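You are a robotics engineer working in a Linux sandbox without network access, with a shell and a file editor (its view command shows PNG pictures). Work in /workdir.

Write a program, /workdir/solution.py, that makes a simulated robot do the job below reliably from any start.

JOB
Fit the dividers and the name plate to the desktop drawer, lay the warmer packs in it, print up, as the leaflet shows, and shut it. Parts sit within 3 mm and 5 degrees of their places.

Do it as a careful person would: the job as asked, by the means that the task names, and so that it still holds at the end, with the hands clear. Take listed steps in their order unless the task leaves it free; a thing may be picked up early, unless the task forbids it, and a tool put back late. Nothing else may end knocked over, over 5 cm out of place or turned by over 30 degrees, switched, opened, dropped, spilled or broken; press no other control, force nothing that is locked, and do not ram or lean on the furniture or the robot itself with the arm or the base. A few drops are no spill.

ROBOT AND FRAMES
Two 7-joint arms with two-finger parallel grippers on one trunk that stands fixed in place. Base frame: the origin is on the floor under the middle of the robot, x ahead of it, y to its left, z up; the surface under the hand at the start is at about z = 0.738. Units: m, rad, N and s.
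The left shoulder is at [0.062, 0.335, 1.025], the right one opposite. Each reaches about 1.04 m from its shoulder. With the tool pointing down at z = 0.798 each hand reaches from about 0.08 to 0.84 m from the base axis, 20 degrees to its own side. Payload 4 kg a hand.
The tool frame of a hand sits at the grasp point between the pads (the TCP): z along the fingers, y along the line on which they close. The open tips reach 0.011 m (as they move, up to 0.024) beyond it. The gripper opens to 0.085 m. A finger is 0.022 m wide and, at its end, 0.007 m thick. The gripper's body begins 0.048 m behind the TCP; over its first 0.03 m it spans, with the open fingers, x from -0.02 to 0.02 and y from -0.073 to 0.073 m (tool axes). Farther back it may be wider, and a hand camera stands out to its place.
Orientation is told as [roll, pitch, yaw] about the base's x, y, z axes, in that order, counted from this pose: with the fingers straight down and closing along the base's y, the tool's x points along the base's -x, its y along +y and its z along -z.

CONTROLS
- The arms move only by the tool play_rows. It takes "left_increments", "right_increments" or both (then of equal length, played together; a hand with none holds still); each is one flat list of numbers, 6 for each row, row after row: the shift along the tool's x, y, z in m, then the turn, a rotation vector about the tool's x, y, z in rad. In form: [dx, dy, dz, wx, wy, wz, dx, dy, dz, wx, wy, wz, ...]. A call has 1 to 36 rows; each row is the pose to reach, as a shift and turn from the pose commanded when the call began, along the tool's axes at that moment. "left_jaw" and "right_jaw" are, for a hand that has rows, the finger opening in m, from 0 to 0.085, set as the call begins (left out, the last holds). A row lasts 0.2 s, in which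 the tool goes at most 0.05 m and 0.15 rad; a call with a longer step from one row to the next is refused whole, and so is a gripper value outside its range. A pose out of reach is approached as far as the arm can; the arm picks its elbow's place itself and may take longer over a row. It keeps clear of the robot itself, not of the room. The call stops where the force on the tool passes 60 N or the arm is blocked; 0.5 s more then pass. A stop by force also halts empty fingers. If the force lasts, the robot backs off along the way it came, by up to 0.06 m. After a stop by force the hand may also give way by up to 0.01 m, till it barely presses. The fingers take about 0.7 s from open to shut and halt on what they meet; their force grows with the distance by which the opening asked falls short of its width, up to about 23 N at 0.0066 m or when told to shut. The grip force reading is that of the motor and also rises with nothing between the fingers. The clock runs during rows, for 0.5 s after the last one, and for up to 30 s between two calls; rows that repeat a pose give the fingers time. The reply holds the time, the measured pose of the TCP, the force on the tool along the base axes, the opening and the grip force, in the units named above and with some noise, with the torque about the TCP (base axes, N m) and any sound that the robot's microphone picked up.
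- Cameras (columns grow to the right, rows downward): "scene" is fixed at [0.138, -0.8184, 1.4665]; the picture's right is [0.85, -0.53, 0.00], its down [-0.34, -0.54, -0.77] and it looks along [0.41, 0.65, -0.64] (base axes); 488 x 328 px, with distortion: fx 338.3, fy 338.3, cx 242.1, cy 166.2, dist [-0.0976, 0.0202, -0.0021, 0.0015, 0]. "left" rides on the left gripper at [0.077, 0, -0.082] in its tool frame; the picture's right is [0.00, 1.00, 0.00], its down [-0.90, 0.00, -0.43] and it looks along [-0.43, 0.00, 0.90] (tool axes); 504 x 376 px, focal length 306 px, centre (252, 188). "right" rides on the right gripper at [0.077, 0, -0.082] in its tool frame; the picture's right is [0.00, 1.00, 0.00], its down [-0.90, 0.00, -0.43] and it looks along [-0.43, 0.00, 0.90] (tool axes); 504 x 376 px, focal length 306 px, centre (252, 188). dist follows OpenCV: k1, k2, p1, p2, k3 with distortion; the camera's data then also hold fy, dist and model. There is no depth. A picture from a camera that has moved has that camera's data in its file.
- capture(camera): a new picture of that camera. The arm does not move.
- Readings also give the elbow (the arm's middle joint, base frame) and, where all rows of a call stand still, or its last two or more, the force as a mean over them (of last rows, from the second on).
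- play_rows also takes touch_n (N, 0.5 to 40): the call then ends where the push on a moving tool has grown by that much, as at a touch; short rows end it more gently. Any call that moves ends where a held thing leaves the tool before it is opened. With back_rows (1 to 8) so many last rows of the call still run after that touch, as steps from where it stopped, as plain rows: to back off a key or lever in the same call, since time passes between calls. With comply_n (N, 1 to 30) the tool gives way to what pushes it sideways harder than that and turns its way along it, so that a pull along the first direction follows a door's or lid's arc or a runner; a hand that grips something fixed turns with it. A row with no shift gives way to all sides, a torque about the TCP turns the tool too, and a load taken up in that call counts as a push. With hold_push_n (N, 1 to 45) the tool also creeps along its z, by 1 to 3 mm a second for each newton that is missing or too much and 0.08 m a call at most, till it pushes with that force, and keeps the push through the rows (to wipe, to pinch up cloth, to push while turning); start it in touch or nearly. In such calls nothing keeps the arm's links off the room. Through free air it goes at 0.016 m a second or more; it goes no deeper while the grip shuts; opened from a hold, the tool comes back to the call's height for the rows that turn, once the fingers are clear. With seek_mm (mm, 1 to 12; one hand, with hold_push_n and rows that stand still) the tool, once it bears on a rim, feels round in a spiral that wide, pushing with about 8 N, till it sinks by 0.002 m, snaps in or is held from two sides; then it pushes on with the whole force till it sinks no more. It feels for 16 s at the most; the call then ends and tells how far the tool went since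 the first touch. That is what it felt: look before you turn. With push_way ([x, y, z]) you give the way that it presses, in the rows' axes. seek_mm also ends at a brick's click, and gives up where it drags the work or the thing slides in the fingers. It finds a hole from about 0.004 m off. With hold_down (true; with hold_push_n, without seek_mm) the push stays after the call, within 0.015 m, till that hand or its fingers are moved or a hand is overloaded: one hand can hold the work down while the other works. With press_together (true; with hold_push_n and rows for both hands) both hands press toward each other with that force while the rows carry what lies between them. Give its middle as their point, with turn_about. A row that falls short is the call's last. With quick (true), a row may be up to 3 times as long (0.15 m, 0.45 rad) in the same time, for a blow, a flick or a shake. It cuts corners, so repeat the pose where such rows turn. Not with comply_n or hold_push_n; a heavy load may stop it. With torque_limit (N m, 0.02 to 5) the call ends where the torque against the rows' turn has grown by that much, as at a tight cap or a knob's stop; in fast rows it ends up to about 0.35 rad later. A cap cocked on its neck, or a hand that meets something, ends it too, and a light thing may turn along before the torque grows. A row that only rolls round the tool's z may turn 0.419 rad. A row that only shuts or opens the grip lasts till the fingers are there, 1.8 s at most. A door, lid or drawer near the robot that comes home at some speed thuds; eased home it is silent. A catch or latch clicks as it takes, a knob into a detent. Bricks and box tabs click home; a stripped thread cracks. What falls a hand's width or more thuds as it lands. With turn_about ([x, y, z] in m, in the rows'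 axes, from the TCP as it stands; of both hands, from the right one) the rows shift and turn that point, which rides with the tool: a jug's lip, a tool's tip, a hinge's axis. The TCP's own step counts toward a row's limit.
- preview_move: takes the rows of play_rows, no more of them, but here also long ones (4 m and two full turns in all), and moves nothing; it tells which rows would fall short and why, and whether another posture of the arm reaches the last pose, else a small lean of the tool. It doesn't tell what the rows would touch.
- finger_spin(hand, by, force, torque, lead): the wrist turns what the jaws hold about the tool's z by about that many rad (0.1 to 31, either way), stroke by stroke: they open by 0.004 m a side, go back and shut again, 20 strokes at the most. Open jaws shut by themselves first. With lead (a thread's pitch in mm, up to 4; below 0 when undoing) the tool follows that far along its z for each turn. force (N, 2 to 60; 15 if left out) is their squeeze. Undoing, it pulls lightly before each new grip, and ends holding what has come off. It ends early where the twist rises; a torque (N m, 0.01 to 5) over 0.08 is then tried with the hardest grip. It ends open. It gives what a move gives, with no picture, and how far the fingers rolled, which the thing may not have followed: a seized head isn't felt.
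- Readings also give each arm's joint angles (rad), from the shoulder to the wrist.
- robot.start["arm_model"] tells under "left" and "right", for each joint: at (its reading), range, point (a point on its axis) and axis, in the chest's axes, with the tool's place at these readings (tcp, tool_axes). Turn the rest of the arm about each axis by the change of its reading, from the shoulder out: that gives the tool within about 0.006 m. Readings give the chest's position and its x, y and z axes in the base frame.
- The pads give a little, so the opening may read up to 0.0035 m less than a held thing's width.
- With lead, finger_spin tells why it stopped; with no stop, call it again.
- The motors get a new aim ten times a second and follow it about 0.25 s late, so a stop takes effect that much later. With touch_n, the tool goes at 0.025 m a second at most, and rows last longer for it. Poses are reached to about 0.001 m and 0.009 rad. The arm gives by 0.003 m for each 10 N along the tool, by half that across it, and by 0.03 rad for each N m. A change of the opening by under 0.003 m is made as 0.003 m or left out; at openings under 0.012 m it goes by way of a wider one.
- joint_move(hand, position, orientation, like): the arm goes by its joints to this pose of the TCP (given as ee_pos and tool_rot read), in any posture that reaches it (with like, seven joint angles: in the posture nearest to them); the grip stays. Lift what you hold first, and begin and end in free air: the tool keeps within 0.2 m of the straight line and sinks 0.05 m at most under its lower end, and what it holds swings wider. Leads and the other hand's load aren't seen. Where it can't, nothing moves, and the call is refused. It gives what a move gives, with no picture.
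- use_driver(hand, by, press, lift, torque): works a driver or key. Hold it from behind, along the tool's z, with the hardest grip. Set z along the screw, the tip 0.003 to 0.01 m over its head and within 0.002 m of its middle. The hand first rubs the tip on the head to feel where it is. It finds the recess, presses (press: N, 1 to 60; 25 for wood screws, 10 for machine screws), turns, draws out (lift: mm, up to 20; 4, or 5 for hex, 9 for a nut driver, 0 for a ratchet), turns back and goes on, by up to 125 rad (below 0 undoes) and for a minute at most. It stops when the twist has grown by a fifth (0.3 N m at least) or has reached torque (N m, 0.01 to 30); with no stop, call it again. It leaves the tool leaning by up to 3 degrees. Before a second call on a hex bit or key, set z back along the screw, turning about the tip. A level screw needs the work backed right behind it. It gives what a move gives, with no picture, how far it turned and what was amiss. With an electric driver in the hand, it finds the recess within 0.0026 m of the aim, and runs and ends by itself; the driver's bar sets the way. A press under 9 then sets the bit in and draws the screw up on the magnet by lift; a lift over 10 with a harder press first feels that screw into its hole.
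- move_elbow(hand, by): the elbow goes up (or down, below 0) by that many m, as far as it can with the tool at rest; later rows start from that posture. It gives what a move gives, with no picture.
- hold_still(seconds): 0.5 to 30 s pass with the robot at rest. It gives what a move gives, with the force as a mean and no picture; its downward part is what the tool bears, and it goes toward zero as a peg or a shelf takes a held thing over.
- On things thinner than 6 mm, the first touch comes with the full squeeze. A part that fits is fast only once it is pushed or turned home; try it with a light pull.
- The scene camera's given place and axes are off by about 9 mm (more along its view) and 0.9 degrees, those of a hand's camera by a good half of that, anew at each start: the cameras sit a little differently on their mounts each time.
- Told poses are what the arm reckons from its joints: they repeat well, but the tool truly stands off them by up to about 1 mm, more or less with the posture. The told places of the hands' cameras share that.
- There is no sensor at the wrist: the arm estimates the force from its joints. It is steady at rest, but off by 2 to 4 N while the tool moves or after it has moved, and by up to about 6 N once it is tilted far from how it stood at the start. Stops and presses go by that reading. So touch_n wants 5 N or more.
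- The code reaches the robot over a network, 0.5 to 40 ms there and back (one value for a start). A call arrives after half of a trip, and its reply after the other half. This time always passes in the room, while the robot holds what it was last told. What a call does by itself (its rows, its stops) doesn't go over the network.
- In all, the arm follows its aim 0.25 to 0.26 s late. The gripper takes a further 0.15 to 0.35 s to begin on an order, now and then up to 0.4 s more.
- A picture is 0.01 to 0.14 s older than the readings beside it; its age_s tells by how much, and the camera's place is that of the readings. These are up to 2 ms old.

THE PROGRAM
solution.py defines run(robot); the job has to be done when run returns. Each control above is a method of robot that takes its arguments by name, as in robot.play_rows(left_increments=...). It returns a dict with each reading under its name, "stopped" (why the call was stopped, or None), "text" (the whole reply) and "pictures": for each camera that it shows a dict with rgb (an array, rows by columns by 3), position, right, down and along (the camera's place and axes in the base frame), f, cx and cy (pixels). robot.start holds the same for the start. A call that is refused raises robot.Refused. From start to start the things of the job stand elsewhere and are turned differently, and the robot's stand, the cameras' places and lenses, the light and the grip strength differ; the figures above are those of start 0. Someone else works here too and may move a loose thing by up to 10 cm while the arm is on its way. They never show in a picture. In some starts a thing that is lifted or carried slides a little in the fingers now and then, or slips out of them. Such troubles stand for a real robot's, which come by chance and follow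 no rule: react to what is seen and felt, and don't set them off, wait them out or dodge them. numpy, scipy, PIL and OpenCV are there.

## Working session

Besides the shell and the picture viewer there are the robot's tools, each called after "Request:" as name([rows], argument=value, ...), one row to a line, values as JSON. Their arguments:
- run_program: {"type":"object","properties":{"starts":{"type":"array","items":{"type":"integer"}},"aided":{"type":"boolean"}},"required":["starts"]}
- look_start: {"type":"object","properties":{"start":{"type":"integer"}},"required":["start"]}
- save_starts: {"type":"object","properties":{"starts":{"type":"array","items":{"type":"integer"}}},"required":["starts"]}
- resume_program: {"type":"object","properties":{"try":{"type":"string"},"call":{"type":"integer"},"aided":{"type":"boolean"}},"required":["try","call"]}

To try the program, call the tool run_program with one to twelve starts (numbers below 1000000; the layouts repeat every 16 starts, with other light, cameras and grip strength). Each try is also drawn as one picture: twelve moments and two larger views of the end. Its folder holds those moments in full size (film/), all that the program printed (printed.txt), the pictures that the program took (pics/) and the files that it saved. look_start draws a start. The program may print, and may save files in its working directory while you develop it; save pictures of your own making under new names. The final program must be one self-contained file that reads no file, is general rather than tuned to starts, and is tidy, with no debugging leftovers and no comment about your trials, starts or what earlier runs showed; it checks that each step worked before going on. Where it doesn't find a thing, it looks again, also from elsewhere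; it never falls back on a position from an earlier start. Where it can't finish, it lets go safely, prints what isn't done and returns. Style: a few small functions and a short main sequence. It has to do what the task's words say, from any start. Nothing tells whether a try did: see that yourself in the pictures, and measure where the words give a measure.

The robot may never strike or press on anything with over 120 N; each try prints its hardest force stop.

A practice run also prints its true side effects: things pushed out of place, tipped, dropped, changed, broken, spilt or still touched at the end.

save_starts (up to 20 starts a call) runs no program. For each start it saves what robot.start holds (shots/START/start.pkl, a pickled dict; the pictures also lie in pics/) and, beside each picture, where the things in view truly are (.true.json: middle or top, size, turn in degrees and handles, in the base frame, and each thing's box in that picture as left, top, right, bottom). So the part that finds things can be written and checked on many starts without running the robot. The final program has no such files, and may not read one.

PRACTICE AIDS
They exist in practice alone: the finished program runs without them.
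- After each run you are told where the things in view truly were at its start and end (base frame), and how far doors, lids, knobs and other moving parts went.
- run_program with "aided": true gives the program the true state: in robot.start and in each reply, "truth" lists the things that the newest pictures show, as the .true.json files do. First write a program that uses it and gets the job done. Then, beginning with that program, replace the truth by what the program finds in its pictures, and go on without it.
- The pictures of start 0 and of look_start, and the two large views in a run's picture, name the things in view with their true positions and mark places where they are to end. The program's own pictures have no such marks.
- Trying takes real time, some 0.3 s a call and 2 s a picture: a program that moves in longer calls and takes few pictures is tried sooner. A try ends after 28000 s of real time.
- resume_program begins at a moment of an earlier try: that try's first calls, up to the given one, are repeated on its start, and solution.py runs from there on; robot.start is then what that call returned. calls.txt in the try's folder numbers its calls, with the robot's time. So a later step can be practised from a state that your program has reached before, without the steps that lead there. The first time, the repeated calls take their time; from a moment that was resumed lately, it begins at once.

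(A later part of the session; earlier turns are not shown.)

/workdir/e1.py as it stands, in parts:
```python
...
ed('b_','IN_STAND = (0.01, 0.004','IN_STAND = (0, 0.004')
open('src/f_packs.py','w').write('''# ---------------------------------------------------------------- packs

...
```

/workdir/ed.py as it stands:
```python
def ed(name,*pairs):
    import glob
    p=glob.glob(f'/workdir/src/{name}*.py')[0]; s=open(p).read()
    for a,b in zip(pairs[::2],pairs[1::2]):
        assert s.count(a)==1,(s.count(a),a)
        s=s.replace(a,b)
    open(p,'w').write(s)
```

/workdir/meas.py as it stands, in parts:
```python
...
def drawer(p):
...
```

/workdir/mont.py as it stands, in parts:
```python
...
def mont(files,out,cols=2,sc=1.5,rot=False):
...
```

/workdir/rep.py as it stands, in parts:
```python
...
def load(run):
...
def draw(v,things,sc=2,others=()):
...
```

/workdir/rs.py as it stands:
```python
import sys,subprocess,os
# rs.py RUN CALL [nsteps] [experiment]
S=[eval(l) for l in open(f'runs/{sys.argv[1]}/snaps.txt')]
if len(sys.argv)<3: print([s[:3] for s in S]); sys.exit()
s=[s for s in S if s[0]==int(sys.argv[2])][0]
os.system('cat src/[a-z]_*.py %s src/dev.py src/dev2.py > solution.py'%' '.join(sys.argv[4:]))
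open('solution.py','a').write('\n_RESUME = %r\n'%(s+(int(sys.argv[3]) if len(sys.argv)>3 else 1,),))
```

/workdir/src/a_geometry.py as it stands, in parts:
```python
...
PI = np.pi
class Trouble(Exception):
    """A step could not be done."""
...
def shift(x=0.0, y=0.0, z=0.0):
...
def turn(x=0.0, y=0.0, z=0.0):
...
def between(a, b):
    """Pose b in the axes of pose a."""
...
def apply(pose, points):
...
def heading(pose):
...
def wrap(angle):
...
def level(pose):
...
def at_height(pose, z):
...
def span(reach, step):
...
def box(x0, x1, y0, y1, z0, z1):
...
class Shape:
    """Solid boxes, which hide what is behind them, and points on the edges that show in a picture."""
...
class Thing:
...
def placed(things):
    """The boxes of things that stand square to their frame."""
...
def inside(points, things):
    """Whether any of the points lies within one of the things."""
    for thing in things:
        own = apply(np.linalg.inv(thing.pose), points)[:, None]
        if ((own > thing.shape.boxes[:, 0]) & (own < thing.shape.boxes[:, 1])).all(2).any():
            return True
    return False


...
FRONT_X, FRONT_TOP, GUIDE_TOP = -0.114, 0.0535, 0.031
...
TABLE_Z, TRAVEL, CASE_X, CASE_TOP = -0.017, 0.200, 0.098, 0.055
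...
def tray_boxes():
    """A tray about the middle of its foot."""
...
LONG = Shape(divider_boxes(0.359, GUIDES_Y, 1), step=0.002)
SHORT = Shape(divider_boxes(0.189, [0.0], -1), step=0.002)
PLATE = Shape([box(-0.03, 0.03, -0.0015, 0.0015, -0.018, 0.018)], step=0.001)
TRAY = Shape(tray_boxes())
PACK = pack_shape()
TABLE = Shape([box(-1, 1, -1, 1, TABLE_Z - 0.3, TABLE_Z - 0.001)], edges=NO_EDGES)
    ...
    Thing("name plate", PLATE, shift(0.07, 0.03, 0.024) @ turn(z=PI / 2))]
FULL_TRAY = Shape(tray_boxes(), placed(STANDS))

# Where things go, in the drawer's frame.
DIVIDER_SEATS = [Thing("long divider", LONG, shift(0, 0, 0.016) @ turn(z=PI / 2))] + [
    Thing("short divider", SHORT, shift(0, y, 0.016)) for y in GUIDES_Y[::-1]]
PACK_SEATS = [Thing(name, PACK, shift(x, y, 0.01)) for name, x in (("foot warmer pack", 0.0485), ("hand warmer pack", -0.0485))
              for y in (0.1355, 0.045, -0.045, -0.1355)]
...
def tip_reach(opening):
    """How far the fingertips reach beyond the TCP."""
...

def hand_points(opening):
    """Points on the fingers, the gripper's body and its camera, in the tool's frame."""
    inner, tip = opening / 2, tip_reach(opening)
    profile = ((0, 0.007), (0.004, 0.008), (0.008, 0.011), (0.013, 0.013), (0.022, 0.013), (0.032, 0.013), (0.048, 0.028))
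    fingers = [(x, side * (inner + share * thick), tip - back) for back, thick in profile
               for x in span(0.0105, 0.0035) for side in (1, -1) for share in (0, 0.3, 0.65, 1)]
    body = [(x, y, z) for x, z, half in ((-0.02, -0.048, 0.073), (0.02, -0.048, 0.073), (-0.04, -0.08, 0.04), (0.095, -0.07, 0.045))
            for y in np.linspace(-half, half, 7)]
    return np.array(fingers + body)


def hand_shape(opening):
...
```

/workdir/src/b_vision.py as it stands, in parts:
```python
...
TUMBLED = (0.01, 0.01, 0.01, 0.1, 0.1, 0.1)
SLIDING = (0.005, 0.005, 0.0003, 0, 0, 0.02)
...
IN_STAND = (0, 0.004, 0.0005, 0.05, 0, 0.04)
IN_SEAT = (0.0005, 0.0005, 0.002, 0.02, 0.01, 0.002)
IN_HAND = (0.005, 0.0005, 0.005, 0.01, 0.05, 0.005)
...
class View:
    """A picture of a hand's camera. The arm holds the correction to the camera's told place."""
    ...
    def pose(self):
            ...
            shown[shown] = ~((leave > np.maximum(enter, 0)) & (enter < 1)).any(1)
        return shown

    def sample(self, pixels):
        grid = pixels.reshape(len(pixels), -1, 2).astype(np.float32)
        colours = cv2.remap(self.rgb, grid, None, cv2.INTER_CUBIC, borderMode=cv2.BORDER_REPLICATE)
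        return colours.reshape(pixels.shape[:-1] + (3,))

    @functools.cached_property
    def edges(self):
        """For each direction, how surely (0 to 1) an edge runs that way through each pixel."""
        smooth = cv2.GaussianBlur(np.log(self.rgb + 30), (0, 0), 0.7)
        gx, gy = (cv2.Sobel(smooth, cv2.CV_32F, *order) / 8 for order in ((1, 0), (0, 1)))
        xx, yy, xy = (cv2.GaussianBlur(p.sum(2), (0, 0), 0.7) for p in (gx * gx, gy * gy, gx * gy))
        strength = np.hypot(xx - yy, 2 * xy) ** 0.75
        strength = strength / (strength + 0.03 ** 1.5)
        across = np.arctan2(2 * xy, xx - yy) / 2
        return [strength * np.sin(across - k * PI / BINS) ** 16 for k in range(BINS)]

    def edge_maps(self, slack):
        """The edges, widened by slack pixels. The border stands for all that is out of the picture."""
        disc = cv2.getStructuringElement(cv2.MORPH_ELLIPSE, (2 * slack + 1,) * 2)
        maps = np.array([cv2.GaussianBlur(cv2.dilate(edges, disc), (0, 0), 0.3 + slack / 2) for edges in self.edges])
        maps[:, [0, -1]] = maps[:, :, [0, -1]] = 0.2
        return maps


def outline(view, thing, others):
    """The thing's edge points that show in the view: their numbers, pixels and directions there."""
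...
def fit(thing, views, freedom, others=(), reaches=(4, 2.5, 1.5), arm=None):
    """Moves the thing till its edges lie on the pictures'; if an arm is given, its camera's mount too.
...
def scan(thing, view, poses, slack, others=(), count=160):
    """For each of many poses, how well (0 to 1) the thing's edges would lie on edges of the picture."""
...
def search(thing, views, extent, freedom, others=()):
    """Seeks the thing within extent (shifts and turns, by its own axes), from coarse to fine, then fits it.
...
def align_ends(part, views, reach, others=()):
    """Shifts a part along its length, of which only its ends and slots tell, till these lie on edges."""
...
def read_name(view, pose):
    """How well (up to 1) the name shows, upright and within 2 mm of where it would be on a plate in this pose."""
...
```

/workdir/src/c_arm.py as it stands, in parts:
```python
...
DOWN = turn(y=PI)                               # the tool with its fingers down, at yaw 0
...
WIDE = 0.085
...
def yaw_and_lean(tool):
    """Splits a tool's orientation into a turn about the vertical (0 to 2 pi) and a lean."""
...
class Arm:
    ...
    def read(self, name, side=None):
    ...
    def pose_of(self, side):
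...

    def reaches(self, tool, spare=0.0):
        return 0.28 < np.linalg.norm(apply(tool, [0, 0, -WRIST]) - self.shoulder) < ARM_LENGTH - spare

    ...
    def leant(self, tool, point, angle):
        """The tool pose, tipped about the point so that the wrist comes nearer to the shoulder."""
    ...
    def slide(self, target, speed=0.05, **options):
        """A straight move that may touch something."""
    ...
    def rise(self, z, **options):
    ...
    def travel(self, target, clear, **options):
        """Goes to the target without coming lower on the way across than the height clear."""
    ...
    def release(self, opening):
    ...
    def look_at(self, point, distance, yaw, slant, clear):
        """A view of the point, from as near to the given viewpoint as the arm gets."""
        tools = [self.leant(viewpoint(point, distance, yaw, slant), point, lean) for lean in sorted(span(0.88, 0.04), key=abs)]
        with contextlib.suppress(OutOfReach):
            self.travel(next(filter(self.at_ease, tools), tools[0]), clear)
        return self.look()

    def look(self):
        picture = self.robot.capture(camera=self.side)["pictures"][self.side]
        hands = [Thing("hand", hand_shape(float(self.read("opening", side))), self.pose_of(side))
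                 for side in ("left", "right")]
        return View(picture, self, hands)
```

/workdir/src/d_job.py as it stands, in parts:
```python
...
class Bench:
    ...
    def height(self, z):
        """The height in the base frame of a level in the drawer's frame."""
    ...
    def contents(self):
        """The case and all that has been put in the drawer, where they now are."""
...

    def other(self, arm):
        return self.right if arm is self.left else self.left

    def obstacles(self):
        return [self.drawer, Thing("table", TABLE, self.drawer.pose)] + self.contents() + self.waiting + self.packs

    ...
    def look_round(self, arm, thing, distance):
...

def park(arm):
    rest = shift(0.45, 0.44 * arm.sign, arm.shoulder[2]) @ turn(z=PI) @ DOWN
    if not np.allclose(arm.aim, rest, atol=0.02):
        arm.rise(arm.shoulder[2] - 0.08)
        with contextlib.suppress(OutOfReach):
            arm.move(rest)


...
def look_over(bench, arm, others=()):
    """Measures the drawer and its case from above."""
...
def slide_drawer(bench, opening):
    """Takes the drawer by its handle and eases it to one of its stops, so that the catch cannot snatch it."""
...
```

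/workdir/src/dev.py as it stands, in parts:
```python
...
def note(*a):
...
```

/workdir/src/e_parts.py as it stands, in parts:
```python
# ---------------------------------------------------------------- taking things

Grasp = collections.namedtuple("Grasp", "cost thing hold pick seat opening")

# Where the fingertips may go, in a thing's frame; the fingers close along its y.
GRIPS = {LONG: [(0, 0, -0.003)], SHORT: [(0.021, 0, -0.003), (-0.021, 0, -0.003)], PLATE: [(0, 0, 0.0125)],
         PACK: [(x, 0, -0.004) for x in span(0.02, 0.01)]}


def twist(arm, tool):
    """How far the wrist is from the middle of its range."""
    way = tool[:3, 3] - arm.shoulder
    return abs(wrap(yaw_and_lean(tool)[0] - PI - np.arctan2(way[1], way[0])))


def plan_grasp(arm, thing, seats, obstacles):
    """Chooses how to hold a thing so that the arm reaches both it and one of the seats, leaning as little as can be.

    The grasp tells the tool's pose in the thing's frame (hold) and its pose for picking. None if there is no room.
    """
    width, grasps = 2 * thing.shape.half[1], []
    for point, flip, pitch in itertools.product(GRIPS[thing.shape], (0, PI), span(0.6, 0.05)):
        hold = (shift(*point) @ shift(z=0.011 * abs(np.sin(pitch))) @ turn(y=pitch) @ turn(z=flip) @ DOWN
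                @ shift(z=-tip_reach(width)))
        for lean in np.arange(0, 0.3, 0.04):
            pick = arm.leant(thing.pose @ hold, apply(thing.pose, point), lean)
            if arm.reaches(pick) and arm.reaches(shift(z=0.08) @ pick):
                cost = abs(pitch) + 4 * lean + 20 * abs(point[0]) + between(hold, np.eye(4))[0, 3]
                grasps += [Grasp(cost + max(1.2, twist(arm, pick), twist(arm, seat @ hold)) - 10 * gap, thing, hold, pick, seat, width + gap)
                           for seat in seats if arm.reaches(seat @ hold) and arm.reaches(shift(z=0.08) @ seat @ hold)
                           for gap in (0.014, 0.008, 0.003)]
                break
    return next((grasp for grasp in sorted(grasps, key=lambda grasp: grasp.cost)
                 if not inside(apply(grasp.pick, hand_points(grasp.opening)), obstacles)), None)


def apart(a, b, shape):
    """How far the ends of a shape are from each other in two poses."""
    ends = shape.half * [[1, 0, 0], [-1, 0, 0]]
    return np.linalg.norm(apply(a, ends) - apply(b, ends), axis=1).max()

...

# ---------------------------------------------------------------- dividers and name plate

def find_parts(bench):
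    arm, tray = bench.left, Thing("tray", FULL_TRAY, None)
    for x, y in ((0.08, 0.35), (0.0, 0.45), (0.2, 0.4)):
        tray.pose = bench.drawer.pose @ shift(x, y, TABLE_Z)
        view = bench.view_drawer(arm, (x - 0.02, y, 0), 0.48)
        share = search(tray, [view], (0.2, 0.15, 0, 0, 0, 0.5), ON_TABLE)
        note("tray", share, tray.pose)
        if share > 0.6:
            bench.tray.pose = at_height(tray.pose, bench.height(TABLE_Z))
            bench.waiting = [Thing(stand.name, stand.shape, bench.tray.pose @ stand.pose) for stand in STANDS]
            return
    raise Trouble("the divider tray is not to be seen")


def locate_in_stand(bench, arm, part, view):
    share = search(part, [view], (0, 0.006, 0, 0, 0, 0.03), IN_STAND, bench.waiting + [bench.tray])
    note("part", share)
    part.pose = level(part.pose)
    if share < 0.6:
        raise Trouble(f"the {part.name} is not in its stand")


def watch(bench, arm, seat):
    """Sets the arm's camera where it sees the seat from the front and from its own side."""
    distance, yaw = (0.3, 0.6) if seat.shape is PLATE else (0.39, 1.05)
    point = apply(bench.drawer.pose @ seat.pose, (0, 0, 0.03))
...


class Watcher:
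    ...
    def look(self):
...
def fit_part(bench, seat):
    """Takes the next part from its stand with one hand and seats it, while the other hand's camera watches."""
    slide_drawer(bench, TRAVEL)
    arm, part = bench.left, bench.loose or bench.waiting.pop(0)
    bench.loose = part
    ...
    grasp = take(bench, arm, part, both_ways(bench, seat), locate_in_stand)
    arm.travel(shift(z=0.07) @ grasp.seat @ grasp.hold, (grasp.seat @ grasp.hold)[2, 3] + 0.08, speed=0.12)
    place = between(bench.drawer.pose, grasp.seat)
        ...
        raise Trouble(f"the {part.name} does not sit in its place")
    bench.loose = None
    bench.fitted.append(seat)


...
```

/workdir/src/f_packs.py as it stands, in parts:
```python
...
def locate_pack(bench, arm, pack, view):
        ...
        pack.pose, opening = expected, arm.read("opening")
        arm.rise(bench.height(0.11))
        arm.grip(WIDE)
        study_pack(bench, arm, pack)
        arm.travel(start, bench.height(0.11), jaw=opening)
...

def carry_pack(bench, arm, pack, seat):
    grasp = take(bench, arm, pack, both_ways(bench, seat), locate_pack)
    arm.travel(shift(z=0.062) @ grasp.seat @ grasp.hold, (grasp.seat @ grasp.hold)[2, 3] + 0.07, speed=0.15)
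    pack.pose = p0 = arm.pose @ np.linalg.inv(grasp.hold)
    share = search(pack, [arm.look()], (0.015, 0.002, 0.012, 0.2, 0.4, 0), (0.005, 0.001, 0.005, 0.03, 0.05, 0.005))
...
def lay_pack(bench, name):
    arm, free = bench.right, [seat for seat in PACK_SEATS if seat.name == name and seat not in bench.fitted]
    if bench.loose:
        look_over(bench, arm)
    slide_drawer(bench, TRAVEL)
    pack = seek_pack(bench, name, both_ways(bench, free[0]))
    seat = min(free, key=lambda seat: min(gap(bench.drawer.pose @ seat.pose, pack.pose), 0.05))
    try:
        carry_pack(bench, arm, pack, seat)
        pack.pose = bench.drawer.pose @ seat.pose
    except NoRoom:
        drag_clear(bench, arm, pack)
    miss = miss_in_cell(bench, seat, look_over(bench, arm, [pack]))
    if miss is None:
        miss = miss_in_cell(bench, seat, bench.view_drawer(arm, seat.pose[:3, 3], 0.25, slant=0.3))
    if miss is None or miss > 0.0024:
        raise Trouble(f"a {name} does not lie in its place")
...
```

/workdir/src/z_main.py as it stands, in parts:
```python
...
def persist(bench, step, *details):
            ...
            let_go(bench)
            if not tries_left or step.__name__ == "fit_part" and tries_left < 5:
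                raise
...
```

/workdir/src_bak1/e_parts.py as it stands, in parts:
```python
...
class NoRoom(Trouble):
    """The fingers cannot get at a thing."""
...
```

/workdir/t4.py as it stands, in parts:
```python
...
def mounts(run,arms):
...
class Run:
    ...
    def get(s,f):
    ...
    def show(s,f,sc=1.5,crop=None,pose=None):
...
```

```bash
cd /workdir && grep -B6 "119 RETRY" runs/022_start42/notes.txt | cut -c1-120; python - <<'E'
from ed import ed
ed('b_','''    def edge_maps(self, slack):''','''    def ignore(self, things):
        """Wipes out the edges of things that are known, so that they mislead no search."""
        keep = np.ones(self.rgb.shape[:2], np.uint8)
        for thing in things:
            _, pixels, run = outline(self, thing, things)
            cv2.polylines(keep, np.int32(np.rint(np.stack([pixels - run / 2, pixels + run / 2], 1))), False, 0, 3)
        self.edges = [edges * (0.25 + 0.75 * np.float32(keep)) for edges in self.edges]

    def edge_maps(self, slack):''')
E
cat > t48.py <<'E'
from t31 import *
def cases():
    out=[]
    for r in sorted(os.listdir('runs')):
        if r[:3]=='020' and r[-1] in '12378':
            log,arms,V=load(r); W=[v.call for v in V if 'drop' in v.stack and v.arm.side=='left']; out+=[(r,W[i:i+3]) for i in range(0,len(W),3)]
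        elif r in('021_start39','021_start34','021_start36','022_start40'):
            log,arms,V=load(r); out.append((r,[v.call for v in V[-3:]]))
    return out
def setup(c):
    r,calls=c; R=Run(r); mounts(r,R.arms); vs=[R.V[k] for k in calls]
    F=[f for f in R.fits if f['at']<calls[0]]
    last=lambda n:[f for f in F if f['before'][0]==n][-1]
    mk=lambda f:Thing(f['before'][0],globals()[f['before'][1]],f['after'])
    f=[f for f in F if f['by']=='locate_in_stand'][-1]; part=mk(f); known=[R.thing(t) for t in f['others']]+[mk(last('drawer'))]+[R.thing(t) for t in last('drawer')['others'] if t[0]!='pack']
    log=R.log; k=max(i for i in range(calls[0]) if log[i][0]=='play_rows' and ('left the tool' in log[i][2]['text'] or 0.008<log[i][1].get('left_jaw',0)<0.0165))
    rp=log[k][2]; yaw=rp['left_tool_rot'][2]
    part.pose=shift(*rp['left_ee_pos'])@turn(z=yaw); D=last('drawer')['after']
    return part,vs,known,D
if __name__=='__main__':
  C=cases(); pickle.dump(C,open('my/cases.pkl','wb'))
  for c in C:
    part,vs,known,D=setup(c); T=min([t for v in vs for t in v.truth if t['name']==part.name],key=lambda t:np.linalg.norm(t['centre'][:2]-part.pose[:2,3]))
    print(c,part.name,apply(np.linalg.inv(at_height(part.pose,D[2,3])),T['centre'])*1000,round((T['yaw']-np.degrees(heading(part.pose))+90)%180-90),T['tilt'])
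E
python t48.py
```

```text
109 measure drawer left (0.904 0.855) [-0.0 0.0 0.0 0.0 0.0 -0.1] [-0.0 0.0 0.0 0.0 0.0 -0.1]
109 SEATED short divider 0.9367 [0.0 -0.0 0.4 6.0 3.1 -0.1]
114 part 0.7425
117 part 0.723
117 located short divider [0.0 -0.2 0.0 0.0 0.0 -2.2] (0 0 0) 0.018
119 part 0.5529
119 RETRY fit_part the short divider is not in its stand
('020_start1', [112, 114, 116]) short divider [ 20.89 -37.01  32.56] 0 0
('020_start1', [131, 133, 135]) short divider [21.2   0.05  6.56] 0 0
('020_start2', [57, 59, 61]) long divider [ 50.7  -19.55  34.43] 18 94
('020_start2', [77, 79, 81]) short divider [  0.99 -23.97 -14.57] 6 90
('020_start2', [97, 99, 101]) short divider [16.67 -6.98 14.43] 4 141
('020_start2', [117, 119, 121]) short divider [ 16.53 -76.8    2.43] -24 90
('020_start3', [140, 142, 144]) short divider [ 27.54 -53.78 -14.  ] -3 90
('020_start7', [87, 89, 91]) short divider [ 27.28 -57.51 -14.45] -5 90
('020_start7', [107, 109, 111]) short divider [ 15.72 -58.33  35.55] 6 90
('020_start7', [127, 129, 131]) short divider [ 10.96 -48.19  35.55] -4 87
('020_start8', [86, 88, 90]) short divider [ 25.77 -46.29 -13.4 ] 4 90
('020_start8', [106, 108, 110]) short divider [ 17.69 -52.74  -9.4 ] 2 90
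('020_start8', [126, 128, 130]) short divider [ 22.76 -58.14  35.6 ] -4 90
('021_start34', [438, 440, 442]) name plate [ -0.08 -22.9   -8.76] -1 90
('021_start36', [434, 436, 438]) name plate [ -0.04 -24.55  -9.71] -4 90
('021_start39', [97, 99, 101]) short divider [19.52 -0.16  4.05] 1 0
('022_start40', [123, 125, 127]) short divider [ 29.2  -23.8  -14.34] -1 90
```

```bash
cd /workdir && cat > t49.py <<'E'
from t48 import *
def find(part,views,known,D):
    for v in views: v.ignore(known)
    start=at_height(level(part.pose),D[2,3]+0.02); tries=[]
    for roll in (0,PI/3,-PI/3) if len(sys.argv)>1 else (0,):
        t=Thing(part.name,part.shape,start@turn(x=roll))
        s=search(t,views,(0.05,0.09,0.09,0.52,0.45,0.45) if len(sys.argv)>1 else (0.05,0.09,0.04,PI/2,0.35,0.45),TUMBLED,[])
        align_ends(t,views,0.03,known)
        best=[]
        for flip in (0,PI):
            u=Thing(t.name,t.shape,t.pose@turn(x=flip)); s=fit(u,views,TUMBLED,known,(2.5,1.5)); 
            best.append((sum(scan(u,v,u.pose[None],0,known,600)[0] for v in views)/3,s,u.pose))
        best.sort(key=lambda b:-b[0]); tries.append(best[0]+(best[1][0],))
    return sorted(tries,key=lambda b:-b[0])
def one(c):
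    part,vs,known,D=setup(c); part.pose=part.pose@shift(0.02*(part.shape is SHORT)); t0=time.time(); T=find(part,vs,known,D); part.pose=T[0][2]
    print(c[0],c[1][0],'%.0fs'%(time.time()-t0),np.array([t[:2] for t in T]).ravel(),'flip %.3f'%(T[0][0]-T[0][3]),err(part,vs),'top',between(D,part.pose)[:3,2])
    return draw(vs[0],[part],1,known)
if __name__=='__main__':
    R=Run('022_start42'); ims=R.show(R.sel('locate_in_stand',119,119)[0],1)
    mont(ims+Pool(2).map(one,pickle.load(open('my/cases.pkl','rb'))),'my/c4.png',5,0.75)
E
OMP_NUM_THREADS=1 python t49.py
```

```text
020_start2 77 2s [0.48 0.78] flip 0.041 [-10.12  48.94 -18.02] top [0.22 0.97 0.1 ]
020_start2 97 2s [0.54 0.78] flip 0.012 [ 0.32 -0.27  0.02] top [-0.1   0.72 -0.68]
020_start2 117 2s [0.6  0.92] flip 0.027 [ 1.1  -1.97 -1.65] top [-0.39 -0.92  0.06]
020_start3 140 2s [0.46 0.91] flip 0.032 [ 0.31  1.28 -0.8 ] top [-0.13 -0.99 -0.03]
020_start7 87 2s [0.64 0.96] flip 0.024 [1.11 0.59 0.64] top [-0.05 -1.   -0.03]
020_start7 107 2s [0.65 0.94] flip 0.023 [1.2  1.18 0.46] top [ 0.13 -0.99 -0.02]
020_start8 126 2s [0.59 0.95] flip 0.023 [1.   1.04 0.37] top [-0.06 -1.    0.02]
021_start34 438 2s [0.78 0.99] flip 0.000 [0.37 0.34 0.31] top [-0.98 -0.17 -0.03]
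021_start36 434 2s [0.86 1.  ] flip 0.000 [ 0.18 -0.23  0.16] top [-1.    0.01  0.  ]
020_start1 112 2s [0.64 0.96] flip 0.024 [-0.78 -0.2  -0.21] top [-0.  0.  1.]
020_start1 131 2s [0.7 0.8] flip 0.024 [ 3.3  -7.53 -3.64] top [ 0.02 -0.47  0.88]
020_start2 57 2s [0.54 0.91] flip 0.053 [ 0.55 -0.53 -0.87] top [-0.26 -0.96 -0.12]
020_start7 127 2s [0.71 0.94] flip 0.015 [0.71 1.36 0.32] top [-0.04 -1.    0.03]
020_start8 86 2s [0.59 0.91] flip 0.010 [0.06 0.71 0.81] top [ 0.06 -1.   -0.04]
020_start8 106 2s [0.71 0.96] flip 0.006 [0.57 0.52 0.98] top [ 0.03 -1.   -0.  ]
021_start39 97 2s [0.8  0.86] flip 0.027 [-1.47 -1.79  4.26] top [ 0.   -0.02  1.  ]
022_start40 123 2s [0.48 0.93] flip 0.037 [ 0.26 -0.16 -0.12] top [-0.03 -1.   -0.05]
```

View /workdir/my/c4.png

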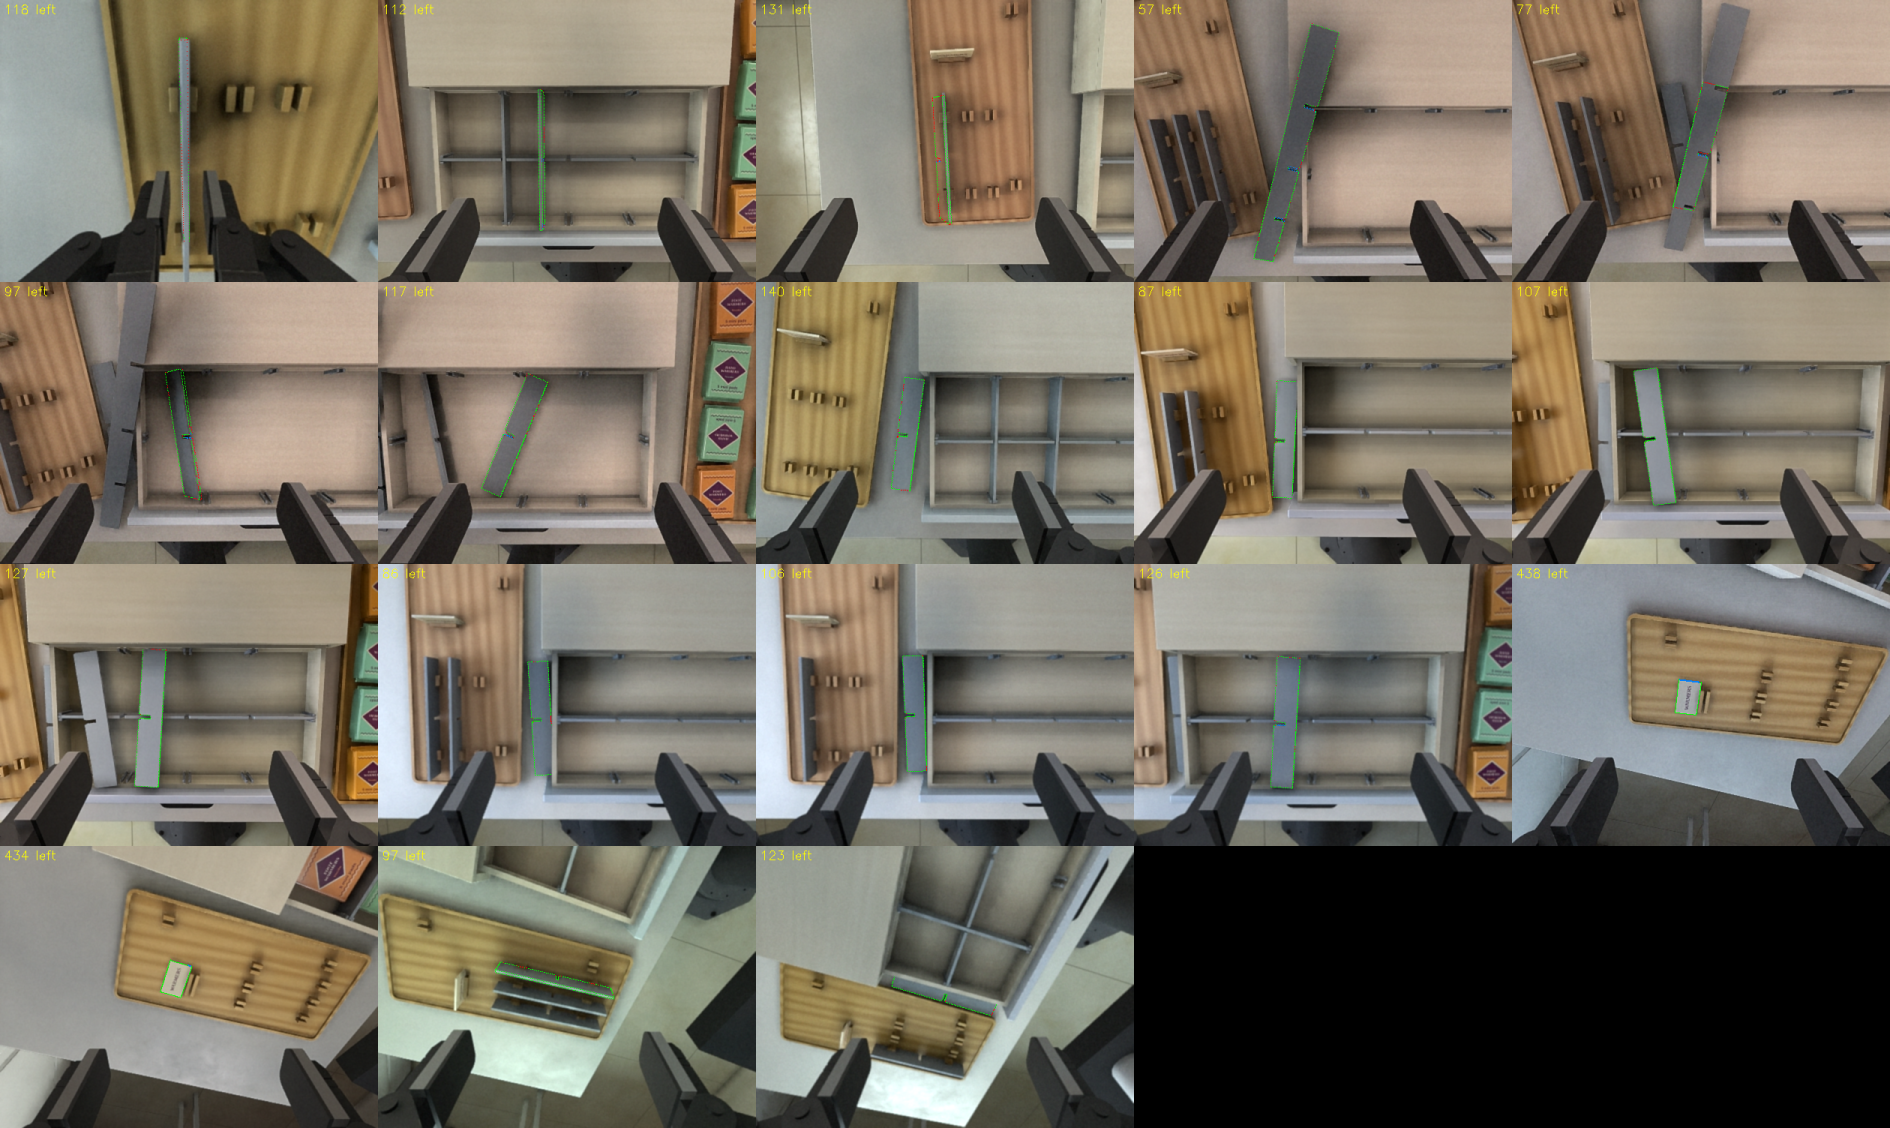

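```bash
cd /workdir && cat > e2.py <<'E'
from ed import ed
import os
s=open('src/e_parts.py').read()
rest=s[s.index('# ---------------------------------------------------------------- dividers and name plate'):]
os.rename('src/f_packs.py','src/g_packs.py'); os.remove('src/e_parts.py'); open('src/f_parts.py','w').write(rest)
open('src/e_take.py','w').write('''# ---------------------------------------------------------------- taking things

# The tool's pose in the thing's frame (hold) and for picking, the thing's pose in its seat, its width between
# the fingers, how far they reach down its sides, and their opening as they come.
Grasp = collections.namedtuple("Grasp", "cost thing hold pick seat width depth opening")


def is_lying(thing):
    return thing.shape is not PACK and thing.pose[2, 2] < 0.7


def upper_side(thing):
    """The middle of the thing's upper side, in its own frame, with z outward."""
    if is_lying(thing):
        return turn(x=-np.copysign(PI / 2, thing.pose[2, 1])) @ shift(z=thing.shape.half[1])
    return shift(z=thing.shape.half[2])


def grips(thing):
    """Where the fingertips may go, from the middle of the thing's upper side. They close along y."""
    if thing.shape is PACK:
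        return [shift(x, 0, -depth) for x in span(0.03, 0.015) for depth in (0.014, 0.008)]
    if thing.shape is PLATE:
        return [turn(z=PI / 2)] if is_lying(thing) else [shift(z=-0.0055)]
    if is_lying(thing):
        return [shift(x) for x in span(thing.shape.half[0] - 0.015, 0.0135) if abs(x) > 0.05]
    return [shift(x, 0, -0.019) for x in ([0] if thing.shape is LONG else [0.021, -0.021])]


def twist(arm, tool):
    """How far the wrist is from the middle of its range."""
    way = tool[:3, 3] - arm.shoulder
    return abs(yaw_and_lean(tool)[0] - PI - np.arctan2(way[1], way[0]))


def can_lift(arm, tool):
    return arm.reaches(tool) and arm.reaches(shift(z=0.08) @ tool) and twist(arm, tool) < 2.7


def plan_grasp(arm, thing, seats, obstacles):
    """Chooses how to hold a thing so that the arm reaches both it and one of the seats, leaning as little as can be.

    Gives None if there is no room for the fingers.
    """
    grasps, top = [], upper_side(thing)
    pitches, leans = (span(0.2, 0.1), [0]) if is_lying(thing) else (span(0.6, 0.05), np.arange(0, 0.3, 0.04))
    for grip, flip, pitch in itertools.product(grips(thing), (0, PI), pitches):
        width, depth = 2 * thing.shape.half @ abs(top @ grip)[:3, 1], -grip[2, 3]
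        hold = top @ grip @ shift(z=0.011 * abs(np.sin(pitch))) @ turn(y=pitch) @ turn(z=flip) @ DOWN @ shift(z=-tip_reach(width))
        for lean in leans:
            pick = arm.leant(thing.pose @ hold, (thing.pose @ top @ grip)[:3, 3], lean)
            if can_lift(arm, pick):
                cost = abs(pitch) + 4 * lean + 20 * abs(grip[0, 3]) - 150 * depth + between(hold, np.eye(4))[0, 3]
                grasps += [Grasp(cost + max(1.2, twist(arm, pick), twist(arm, seat @ hold)) - 10 * spare,
                                 thing, hold, pick, seat, width, depth, width + spare)
                           for seat in seats or [thing.pose] if can_lift(arm, seat @ hold) for spare in (0.014, 0.008, 0.003)]
                break
    return next((grasp for grasp in sorted(grasps, key=lambda grasp: grasp.cost)
                 if not inside(apply(grasp.pick, hand_points(grasp.opening)), obstacles)), None)


def apart(a, b, shape):
    """How far the ends of a shape are from each other in two poses."""
    ends = shape.half * [[1, 0, 0], [-1, 0, 0]]
    return np.linalg.norm(apply(a, ends) - apply(b, ends), axis=1).max()


def close_in(bench, arm, thing, seats, locate):
    """Comes down till just over the thing, measuring it anew on the way. Gives the grasp."""
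    low = False
    for _ in range(8):
        grasp, before = plan_grasp(arm, thing, seats, bench.obstacles() + [bench.other(arm).hand]), thing.pose
        if grasp is None:
            raise NoRoom(f"the fingers cannot get at the {thing.name}")
        hover = grasp.pick @ shift(z=-grasp.depth - (0.012 if low else 0.052))
        arm.travel(hover, 0 if low else bench.height(0.1), jaw=grasp.opening if low else grasp.opening + 0.01)
        locate(bench, arm, thing, arm.look())
        note("located", thing.name, between(before, thing.pose), yaw_and_lean(grasp.pick)[1].round(2), grasp.opening)
        steady = apart(before, thing.pose, thing.shape) < (0.004 if low else 0.015)
        if steady and low:
            return grasp._replace(pick=thing.pose @ between(before, grasp.pick))
        low = steady
    raise Trouble(f"the views of the {thing.name} do not agree")


def take(bench, arm, thing, seats, locate):
    """Grips the thing. Beside a part that lies flat, the fingers first feel for what it lies on. Gives the grasp."""
    grasp = close_in(bench, arm, thing, seats, locate)
    arm.move(grasp.pick @ shift(z=-grasp.depth - 0.006), 0.05)
    deeper, speed = (0.007, 0.008) if is_lying(thing) else (0, 0.025)
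    if not arm.slide(grasp.pick @ shift(z=deeper), speed, touch_n=7):
        note("touch", between(grasp.pick, arm.pose), arm.read("ft_force"))
        if between(grasp.pick, arm.pose)[2, 3] < -0.4 * grasp.depth:
            raise NoRoom(f"the fingers meet something beside the {thing.name}")
        arm.slide(arm.pose @ shift(z=tip_reach(grasp.opening) - tip_reach(grasp.width)), speed)
    opening = arm.grip(grasp.width - 0.007)
    note("grip", opening, arm.read("grasp_force"), arm.read("ft_force"), between(grasp.pick, arm.pose))
    if not max(grasp.width - 0.004, 0.0012) < opening < grasp.width + 0.003:
        raise Trouble(f"the {thing.name} is not in the fingers")
    sunk = shift(z=between(grasp.pick, arm.aim)[2, 3])
    arm.load = grasp._replace(hold=grasp.hold @ sunk, pick=grasp.pick @ sunk)
    return arm.load


def plan_drag(bench, arm, thing, seats):
    """The shortest drag that brings a thing to where it can be gripped: the tool's pose on it, the move, the opening."""
    top, half, opening = thing.pose @ upper_side(thing), thing.shape.half, min(thing.shape.half[0], 0.04)
    obstacles, frame = bench.obstacles(), bench.drawer.pose
    rim = apply(thing.pose, [half * (x, y, z) for x in span(0.95, 0.05) for y in (-0.85, 0.85) for z in (-0.85, 0.85)])
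    rim = np.array([point for point in rim + [0, 0, 0.003] if not inside([point], obstacles)]).reshape(-1, 3)
    moves = [level(top) @ shift(x, y) @ turn(z=yaw) @ np.linalg.inv(level(top)) for x in span(0.12, 0.015) for y in span(0.048, 0.008)
             for yaw in (0, wrap(2 * (heading(frame) - heading(top))) / 2)]
    moves.sort(key=lambda move: apart(move @ top, top, thing.shape))
    moves = [at_height(pose, top[2, 3]) @ np.linalg.inv(level(top)) for seat in PACK_SEATS for pose in both_ways(bench, seat)
             if thing.shape is PACK and apart(pose, thing.pose, PACK) < 0.03] + moves[1:]
    tools = [level(top) @ shift(x, y, tip_reach(opening)) @ turn(z=side) @ DOWN for side in (PI / 2, -PI / 2)
             for x in span(half[0] - opening, 0.015) for y in (0, 0.008, -0.008)]
    tools.sort(key=lambda tool: abs(between(top, tool)[:2, 3]) @ [1, 5] + 0.002 * twist(arm, tool))
    hand = hand_points(opening) - [0, 0, 0.002]

    def passes(points, move):
        return not inside(np.vstack(np.linspace(points, apply(move, points), 12)), obstacles)

    for move in moves:
        there = Thing(thing.name, thing.shape, move @ thing.pose)
        if between(frame, there.pose)[0, 3] > FRONT_X - 0.035 and passes(rim, move):
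            grasp = plan_grasp(arm, there, seats, obstacles)
            if grasp and (thing.shape is PACK or grasp.opening > grasp.width + 0.01):
                for tool in tools:
                    if arm.reaches(tool) and arm.reaches(move @ tool) and passes(apply(tool, hand), move):
                        return tool, move, opening
    raise Trouble(f"the fingers cannot get at the {thing.name}")


def drag_clear(bench, arm, thing, seats):
    """Slides a thing that lies too close to others with the fingertips, spread along it and pressed on its top."""
    tool, move, opening = plan_drag(bench, arm, thing, seats)
    note("drag", thing.name, between(bench.drawer.pose, thing.pose), between(bench.drawer.pose, move @ thing.pose))
    arm.travel(shift(z=0.03) @ tool, bench.height(0.11), jaw=opening)
    arm.slide(shift(z=-0.008) @ tool, 0.012, touch_n=6)
    note("drag touch", between(tool, arm.pose), between(tool, arm.aim), arm.read("ft_force"))
    arm.slide(at_height(move @ tool, arm.aim[2, 3]), 0.015, hold_push_n=6)
    note("dragged", between(move @ tool, arm.pose), arm.read("ft_force"))
    arm.aim = arm.pose
    arm.slide(shift(z=0.04) @ arm.aim)
    thing.pose = move @ thing.pose


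def both_ways(bench, seat):
    return [bench.drawer.pose @ seat.pose @ turn(z=swap) for swap in (0, PI)]


''')
ed('c_','''    def reaches(self''','''    def hand_of(self, side):
        return Thing("hand", hand_shape(float(self.read("opening", side))), self.pose_of(side))

    @property
    def hand(self):
        return self.hand_of(self.side)

    def reaches(self''','''        hands = [Thing("hand", hand_shape(float(self.read("opening", side))), self.pose_of(side))
                 for side in ("left", "right")]
        return View(picture, self, hands)''','''        return View(picture, self, [self.hand_of("left"), self.hand_of("right")])''')
ed('a_','''TRAY = Shape(tray_boxes())
''','','''FULL_TRAY = Shape(tray_boxes(), placed(STANDS))
''','''FULL_TRAY = Shape(tray_boxes(), placed(STANDS))
BLOCKS = {LONG: (0.125, 0.139), SHORT: (0.0545, 0.0685), PLATE: (0, 0.02)}
TRAY = Shape(tray_boxes() + [np.sort(apply(stand.pose, box(*BLOCKS[stand.shape], 0.0025, 0.0075, -0.018, -0.005) * (x, y, 1)), 0)
                             for stand in STANDS for x in (1, -1) for y in (1, -1)])
''','''        own = apply(np.linalg.inv(thing.pose), points)[:, None]
        if ((own > thing.shape.boxes[:, 0]) & (own < thing.shape.boxes[:, 1])).all(2).any():
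''','''        own, boxes = apply(np.linalg.inv(thing.pose), points)[:, None], thing.shape.boxes
        boxes = boxes[((own.max(0) > boxes[:, 0]) & (own.min(0) < boxes[:, 1])).all(1)]
        if ((own > boxes[:, 0]) & (own < boxes[:, 1])).all(2).any():
''','def hand_points(opening):','@functools.cache\ndef hand_points(opening):')
p='src/f_parts.py'; s=open(p).read()
a=s.index('def locate_in_stand'); b=s.index('def watch(')
s=s[:a]+'''def locate_part(bench, arm, part, view):
    others = [bench.drawer, bench.tray] + bench.contents() + bench.waiting
    if is_lying(part):
        share = search(part, [view], (0, 0.002, 0.004, 0, 0.02, 0), FLAT, others)
    else:
        share = search(part, [view], (0, 0.006, 0, 0, 0, 0.2 if bench.other(arm).load else 0.03), IN_STAND, others)
    note("part", share)
    top = upper_side(part)
    if (abs(part.pose @ top)[2, :2] < (0.02, 0.12)).all():
        part.pose = level(part.pose @ top) @ np.linalg.inv(top)
    if share < 0.4:
        raise Trouble(f"the {part.name} is not where it was")


def find_in_stand(bench, arm, part):
    view = arm.look_at(part.pose[:3, 3], 0.15 + 1.4 * part.shape.half[0], heading(bench.tray.pose) + PI, 0.1, bench.height(0.13))
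    locate_part(bench, arm, part, view)
    align_ends(part, [view], 0.012, bench.waiting + [bench.tray])


def find_fallen(bench, arm, part, seat):
    """Seeks a part that may lie any way round the place where it was last known, also in its stand and its seat."""
    look_over(bench, arm)
    views = bench.look_round(arm, part, 0.25 + part.shape.half[0])
    if search(bench.tray, views, (0.01, 0.01, 0, 0, 0, 0.04), SLIDING, bench.waiting) > 0.5:
        bench.place_waiting()
    known = [bench.drawer, bench.tray] + bench.contents() + bench.waiting
    for view in views:
        view.ignore(known)
    near, wide = (0.02, 0.005, 0.005, 0.1, 0.05, 0.03), (0.05, 0.09, 0.04, PI / 2, 0.35, 0.45)
    last, finds = at_height(level(part.pose), bench.height(0.02)), []
    for pose, extent in [(bench.tray.pose @ STANDS[-1 - len(bench.waiting)].pose, near), (bench.drawer.pose @ seat.pose, near),
                         (last, wide), (last @ turn(z=0.8), wide), (last @ turn(z=-0.8), wide), (last @ turn(z=PI / 2), wide)]:
        part.pose = pose
        search(part, views, extent, TUMBLED)
        align_ends(part, views, 0.03, known)
        for part.pose in (part.pose, part.pose @ turn(x=PI)):
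            share = fit(part, views, TUMBLED, known, (2.5, 1.5))
            merit = np.mean([scan(part, view, part.pose[None], 0, known, 600) for view in views])
            if part.shape is PLATE:
                merit += np.mean([read_name(view, part.pose) for view in views])
            finds.append((merit, share, part.pose))
    _, share, part.pose = max(finds, key=lambda find: find[0])
    note("FALLEN", part.name, share, between(bench.drawer.pose, part.pose), np.array([f[0] for f in finds]))
    if share < 0.7:
        part.pose = last
        raise Trouble(f"the {part.name} is not to be seen")


def plan_handover(bench, giver, taker, seats):
    """Where to hold out a part so that the other hand can take it from its upper edge."""
    part, hold, hand = giver.load.thing, giver.load.hold, giver.hand
    middle = between(np.eye(4), shift(0.5, 0, bench.height(0.2)))
    poses = [middle @ shift(x, y) @ turn(z=yaw) @ turn(x=roll) for x in (0, -0.06) for y in (0, 0.1, -0.1)
             for yaw in span(PI, PI / 12) for roll in (0.75, -0.75, 0.45, -0.45)]
    offers = []
    for pose in poses:
        hand.pose = pose @ hold
        if hand.pose[2, 2] < 0 and hand.pose[1, 2] < -0.3 and can_lift(giver, hand.pose):
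            grasp = plan_grasp(taker, Thing(part.name, part.shape, pose), seats, [hand])
            if grasp:
                offers.append((grasp.cost + max(1.2, twist(giver, hand.pose)) + hand.pose[1, 2], pose))
    if not offers:
        raise Trouble(f"the {part.name} cannot be handed over")
    return min(offers, key=lambda offer: offer[0])[1]


def hand_over(bench, giver, taker, seat):
    """A part that lay flat is held by its edges; the other hand takes it by its faces, so that it can be fitted."""
    giver.rise(bench.height(0.13), speed=0.12)
    park(giver, 0.12)
    look_over(bench, taker)
    park(taker)
    part, hold = giver.load.thing, giver.load.hold
    giver.move(plan_handover(bench, giver, taker, both_ways(bench, seat)) @ hold, 0.12)
    part.pose = giver.pose @ np.linalg.inv(hold)
    note("offer", part.pose, giver.read("joint angles"))
    take(bench, taker, part, both_ways(bench, seat), locate_part)
    giver.release(giver.load.width + 0.012)
    giver.slide(giver.aim @ shift(z=-0.07))
    park(giver)


def pick_part(bench, part, seat):
    """Gets the part upright into one hand, which it gives."""
    arm, seats = bench.left, [] if is_lying(part) else both_ways(bench, seat)
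    try:
        take(bench, arm, part, seats, locate_part)
    except NoRoom:
        drag_clear(bench, arm, part, seats)
        raise
    arm.slide(shift(z=0.025) @ arm.aim)
    if seats:
        return arm
    hand_over(bench, arm, bench.right, seat)
    return bench.right


'''+s[b:]
a=s.index('    slide_drawer(bench, TRAVEL)\n    arm, part'); b=s.index('    arm.travel(shift(z=0.07) @ grasp.seat')
s=s[:a]+'''    if bench.loose:
        part = bench.loose
        park(bench.right)
        find_fallen(bench, bench.left, part, seat)
        if not is_lying(part) and min(apart(pose, part.pose, part.shape) for pose in both_ways(bench, seat)) < 0.002:
            return bench.tick_off(seat)
    else:
        slide_drawer(bench, TRAVEL)
        part = bench.loose = bench.waiting.pop(0)
        find_in_stand(bench, bench.left, part)
    arm = pick_part(bench, part, seat)
    grasp = arm.load
    watch(bench, bench.other(arm), seat)
'''+s[b:]
s=s.replace('''    bench.loose = None
    bench.fitted.append(seat)
''','''    return bench.tick_off(seat)
''').replace('''            bench.waiting = [Thing(stand.name, stand.shape, bench.tray.pose @ stand.pose) for stand in STANDS]
''','''            bench.waiting = STANDS
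            bench.place_waiting()
''')
open(p,'w').write(s)
ed('g_','''    bench.loose = None
    bench.fitted.append(seat)
''','''    bench.tick_off(seat)
''','drag_clear(bench, arm, pack)','drag_clear(bench, arm, pack, both_ways(bench, seat))','''locate_pack)
    arm.travel''','''locate_pack)
    arm.slide(shift(z=0.025) @ arm.aim)
    arm.travel''','''        arm.rise(bench.height(0.11))
        arm.grip(WIDE)
''','')
ed('d_','''    def other(self''','''    def tick_off(self, seat):
        self.fitted.append(seat)
        self.loose = None

    def place_waiting(self):
        self.waiting = [Thing(t.name, t.shape, self.tray.pose @ t.pose) for t in STANDS[len(STANDS) - len(self.waiting):]]

    def other(self''','return [self.drawer, Thing("table"','return [self.drawer, self.tray, Thing("table"','def park(arm):','def park(arm, speed=0.22):',
'arm.rise(arm.shoulder[2] - 0.08)','arm.rise(arm.shoulder[2] - 0.08, speed=speed)','arm.move(rest)','arm.move(rest, speed)','''    arm.rise(bench.height(0.11))
    arm.grip(WIDE)
''','')
ed('c_','tools[0]), clear)','tools[0]), clear, jaw=WIDE)')
ed('b_','IN_SEAT = ','FLAT = (0.001, 0.001, 0.004, 0.01, 0.02, 0.005)\nIN_SEAT = ')
ed('z_',' or step.__name__ == "fit_part" and tries_left < 5','')
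E
python e2.py && python rs.py 022_start40 && python rs.py 022_start40 112 1 && python -c "import solution"
```

```text
[(0, 'step', 1), (25, 'step', 2), (68, 'step', 3), (96, 'step', 4), (112, 'let_go', 4), (115, 'step', 4), (119, 'let_go', 4)]
```

Request:
resume_program(try="022_start40", call=112, aided=true)

```text
start 40: the program ran to its end; ended at 381 s after 68 calls; force stops 0; side effects: none; picture: runs/023_start40/film.png
truly, at the start (base frame, m): long divider middle [0.576, 0.434, 0.759], turned 10.0 degrees; short divider middle [0.491, 0.454, 0.759], turned 10.0 degrees; short divider middle [0.485, 0.489, 0.759], turned 10.0 degrees; short divider middle [0.479, 0.523, 0.759], turned 10.0 degrees; name plate middle [0.629, 0.535, 0.761], turned -80.0 degrees; foot warmer pack middle [0.531, -0.139, 0.753], turned -76.0 degrees; foot warmer pack middle [0.637, -0.209, 0.753], turned -77.0 degrees; foot warmer pack middle [0.728, -0.192, 0.753], turned 104.0 degrees; foot warmer pack middle [0.802, -0.088, 0.753], turned -75.0 degrees; hand warmer pack middle [0.547, -0.226, 0.753], turned -83.0 degrees; hand warmer pack middle [0.621, -0.122, 0.753], turned 99.0 degrees; hand warmer pack middle [0.712, -0.105, 0.753], turned -82.0 degrees; hand warmer pack middle [0.818, -0.175, 0.753], turned -81.0 degrees; desktop drawer middle [0.535, 0.151, 0.765], slid to 0.1892 (shut 0.0, open 0.2); divider tray middle [0.566, 0.493, 0.746], turned -80.0 degrees; desktop drawer unit middle [0.76, 0.198, 0.773], turned -78.0 degrees
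truly, at the end (base frame, m): long divider middle [0.559, 0.157, 0.77], turned -78.0 degrees; short divider middle [0.541, 0.245, 0.77], turned 12.0 degrees; short divider middle [0.459, 0.36, 0.739], turned 10.0 degrees; short divider middle [0.479, 0.522, 0.759], turned 10.0 degrees; name plate middle [0.629, 0.534, 0.761], turned -80.0 degrees; foot warmer pack middle [0.531, -0.139, 0.753], turned -76.0 degrees; foot warmer pack middle [0.637, -0.209, 0.753], turned -77.0 degrees; foot warmer pack middle [0.728, -0.192, 0.753], turned 104.0 degrees; foot warmer pack middle [0.802, -0.088, 0.753], turned -75.0 degrees; hand warmer pack middle [0.547, -0.226, 0.753], turned -83.0 degrees; hand warmer pack middle [0.621, -0.122, 0.753], turned 99.0 degrees; hand warmer pack middle [0.712, -0.105, 0.753], turned -82.0 degrees; hand warmer pack middle [0.818, -0.175, 0.753], turned -81.0 degrees; divider tray middle [0.566, 0.492, 0.746], turned -80.0 degrees; desktop drawer middle [0.524, 0.149, 0.765], slid to 0.2 (shut 0.0, open 0.2); desktop drawer unit middle [0.76, 0.198, 0.773], turned -78.0 degrees
truly, parts that move: desktop drawer slides from 0 (shut) to 200 (open) mm: 189.2 at the start, 189.2 to 200 on the way, 200 at the end
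Stopped: the short divider is not to be seen. Not done: fit the short divider, fit the short divider, measure the cells, lay a foot warmer pack, lay a foot warmer pack, lay a foot warmer pack, lay a foot warmer pack, lay a hand warmer pack, lay a hand warmer pack, lay a hand warmer pack, lay a hand warmer pack, press the dividers home, fit the name plate, shut the drawer.
```

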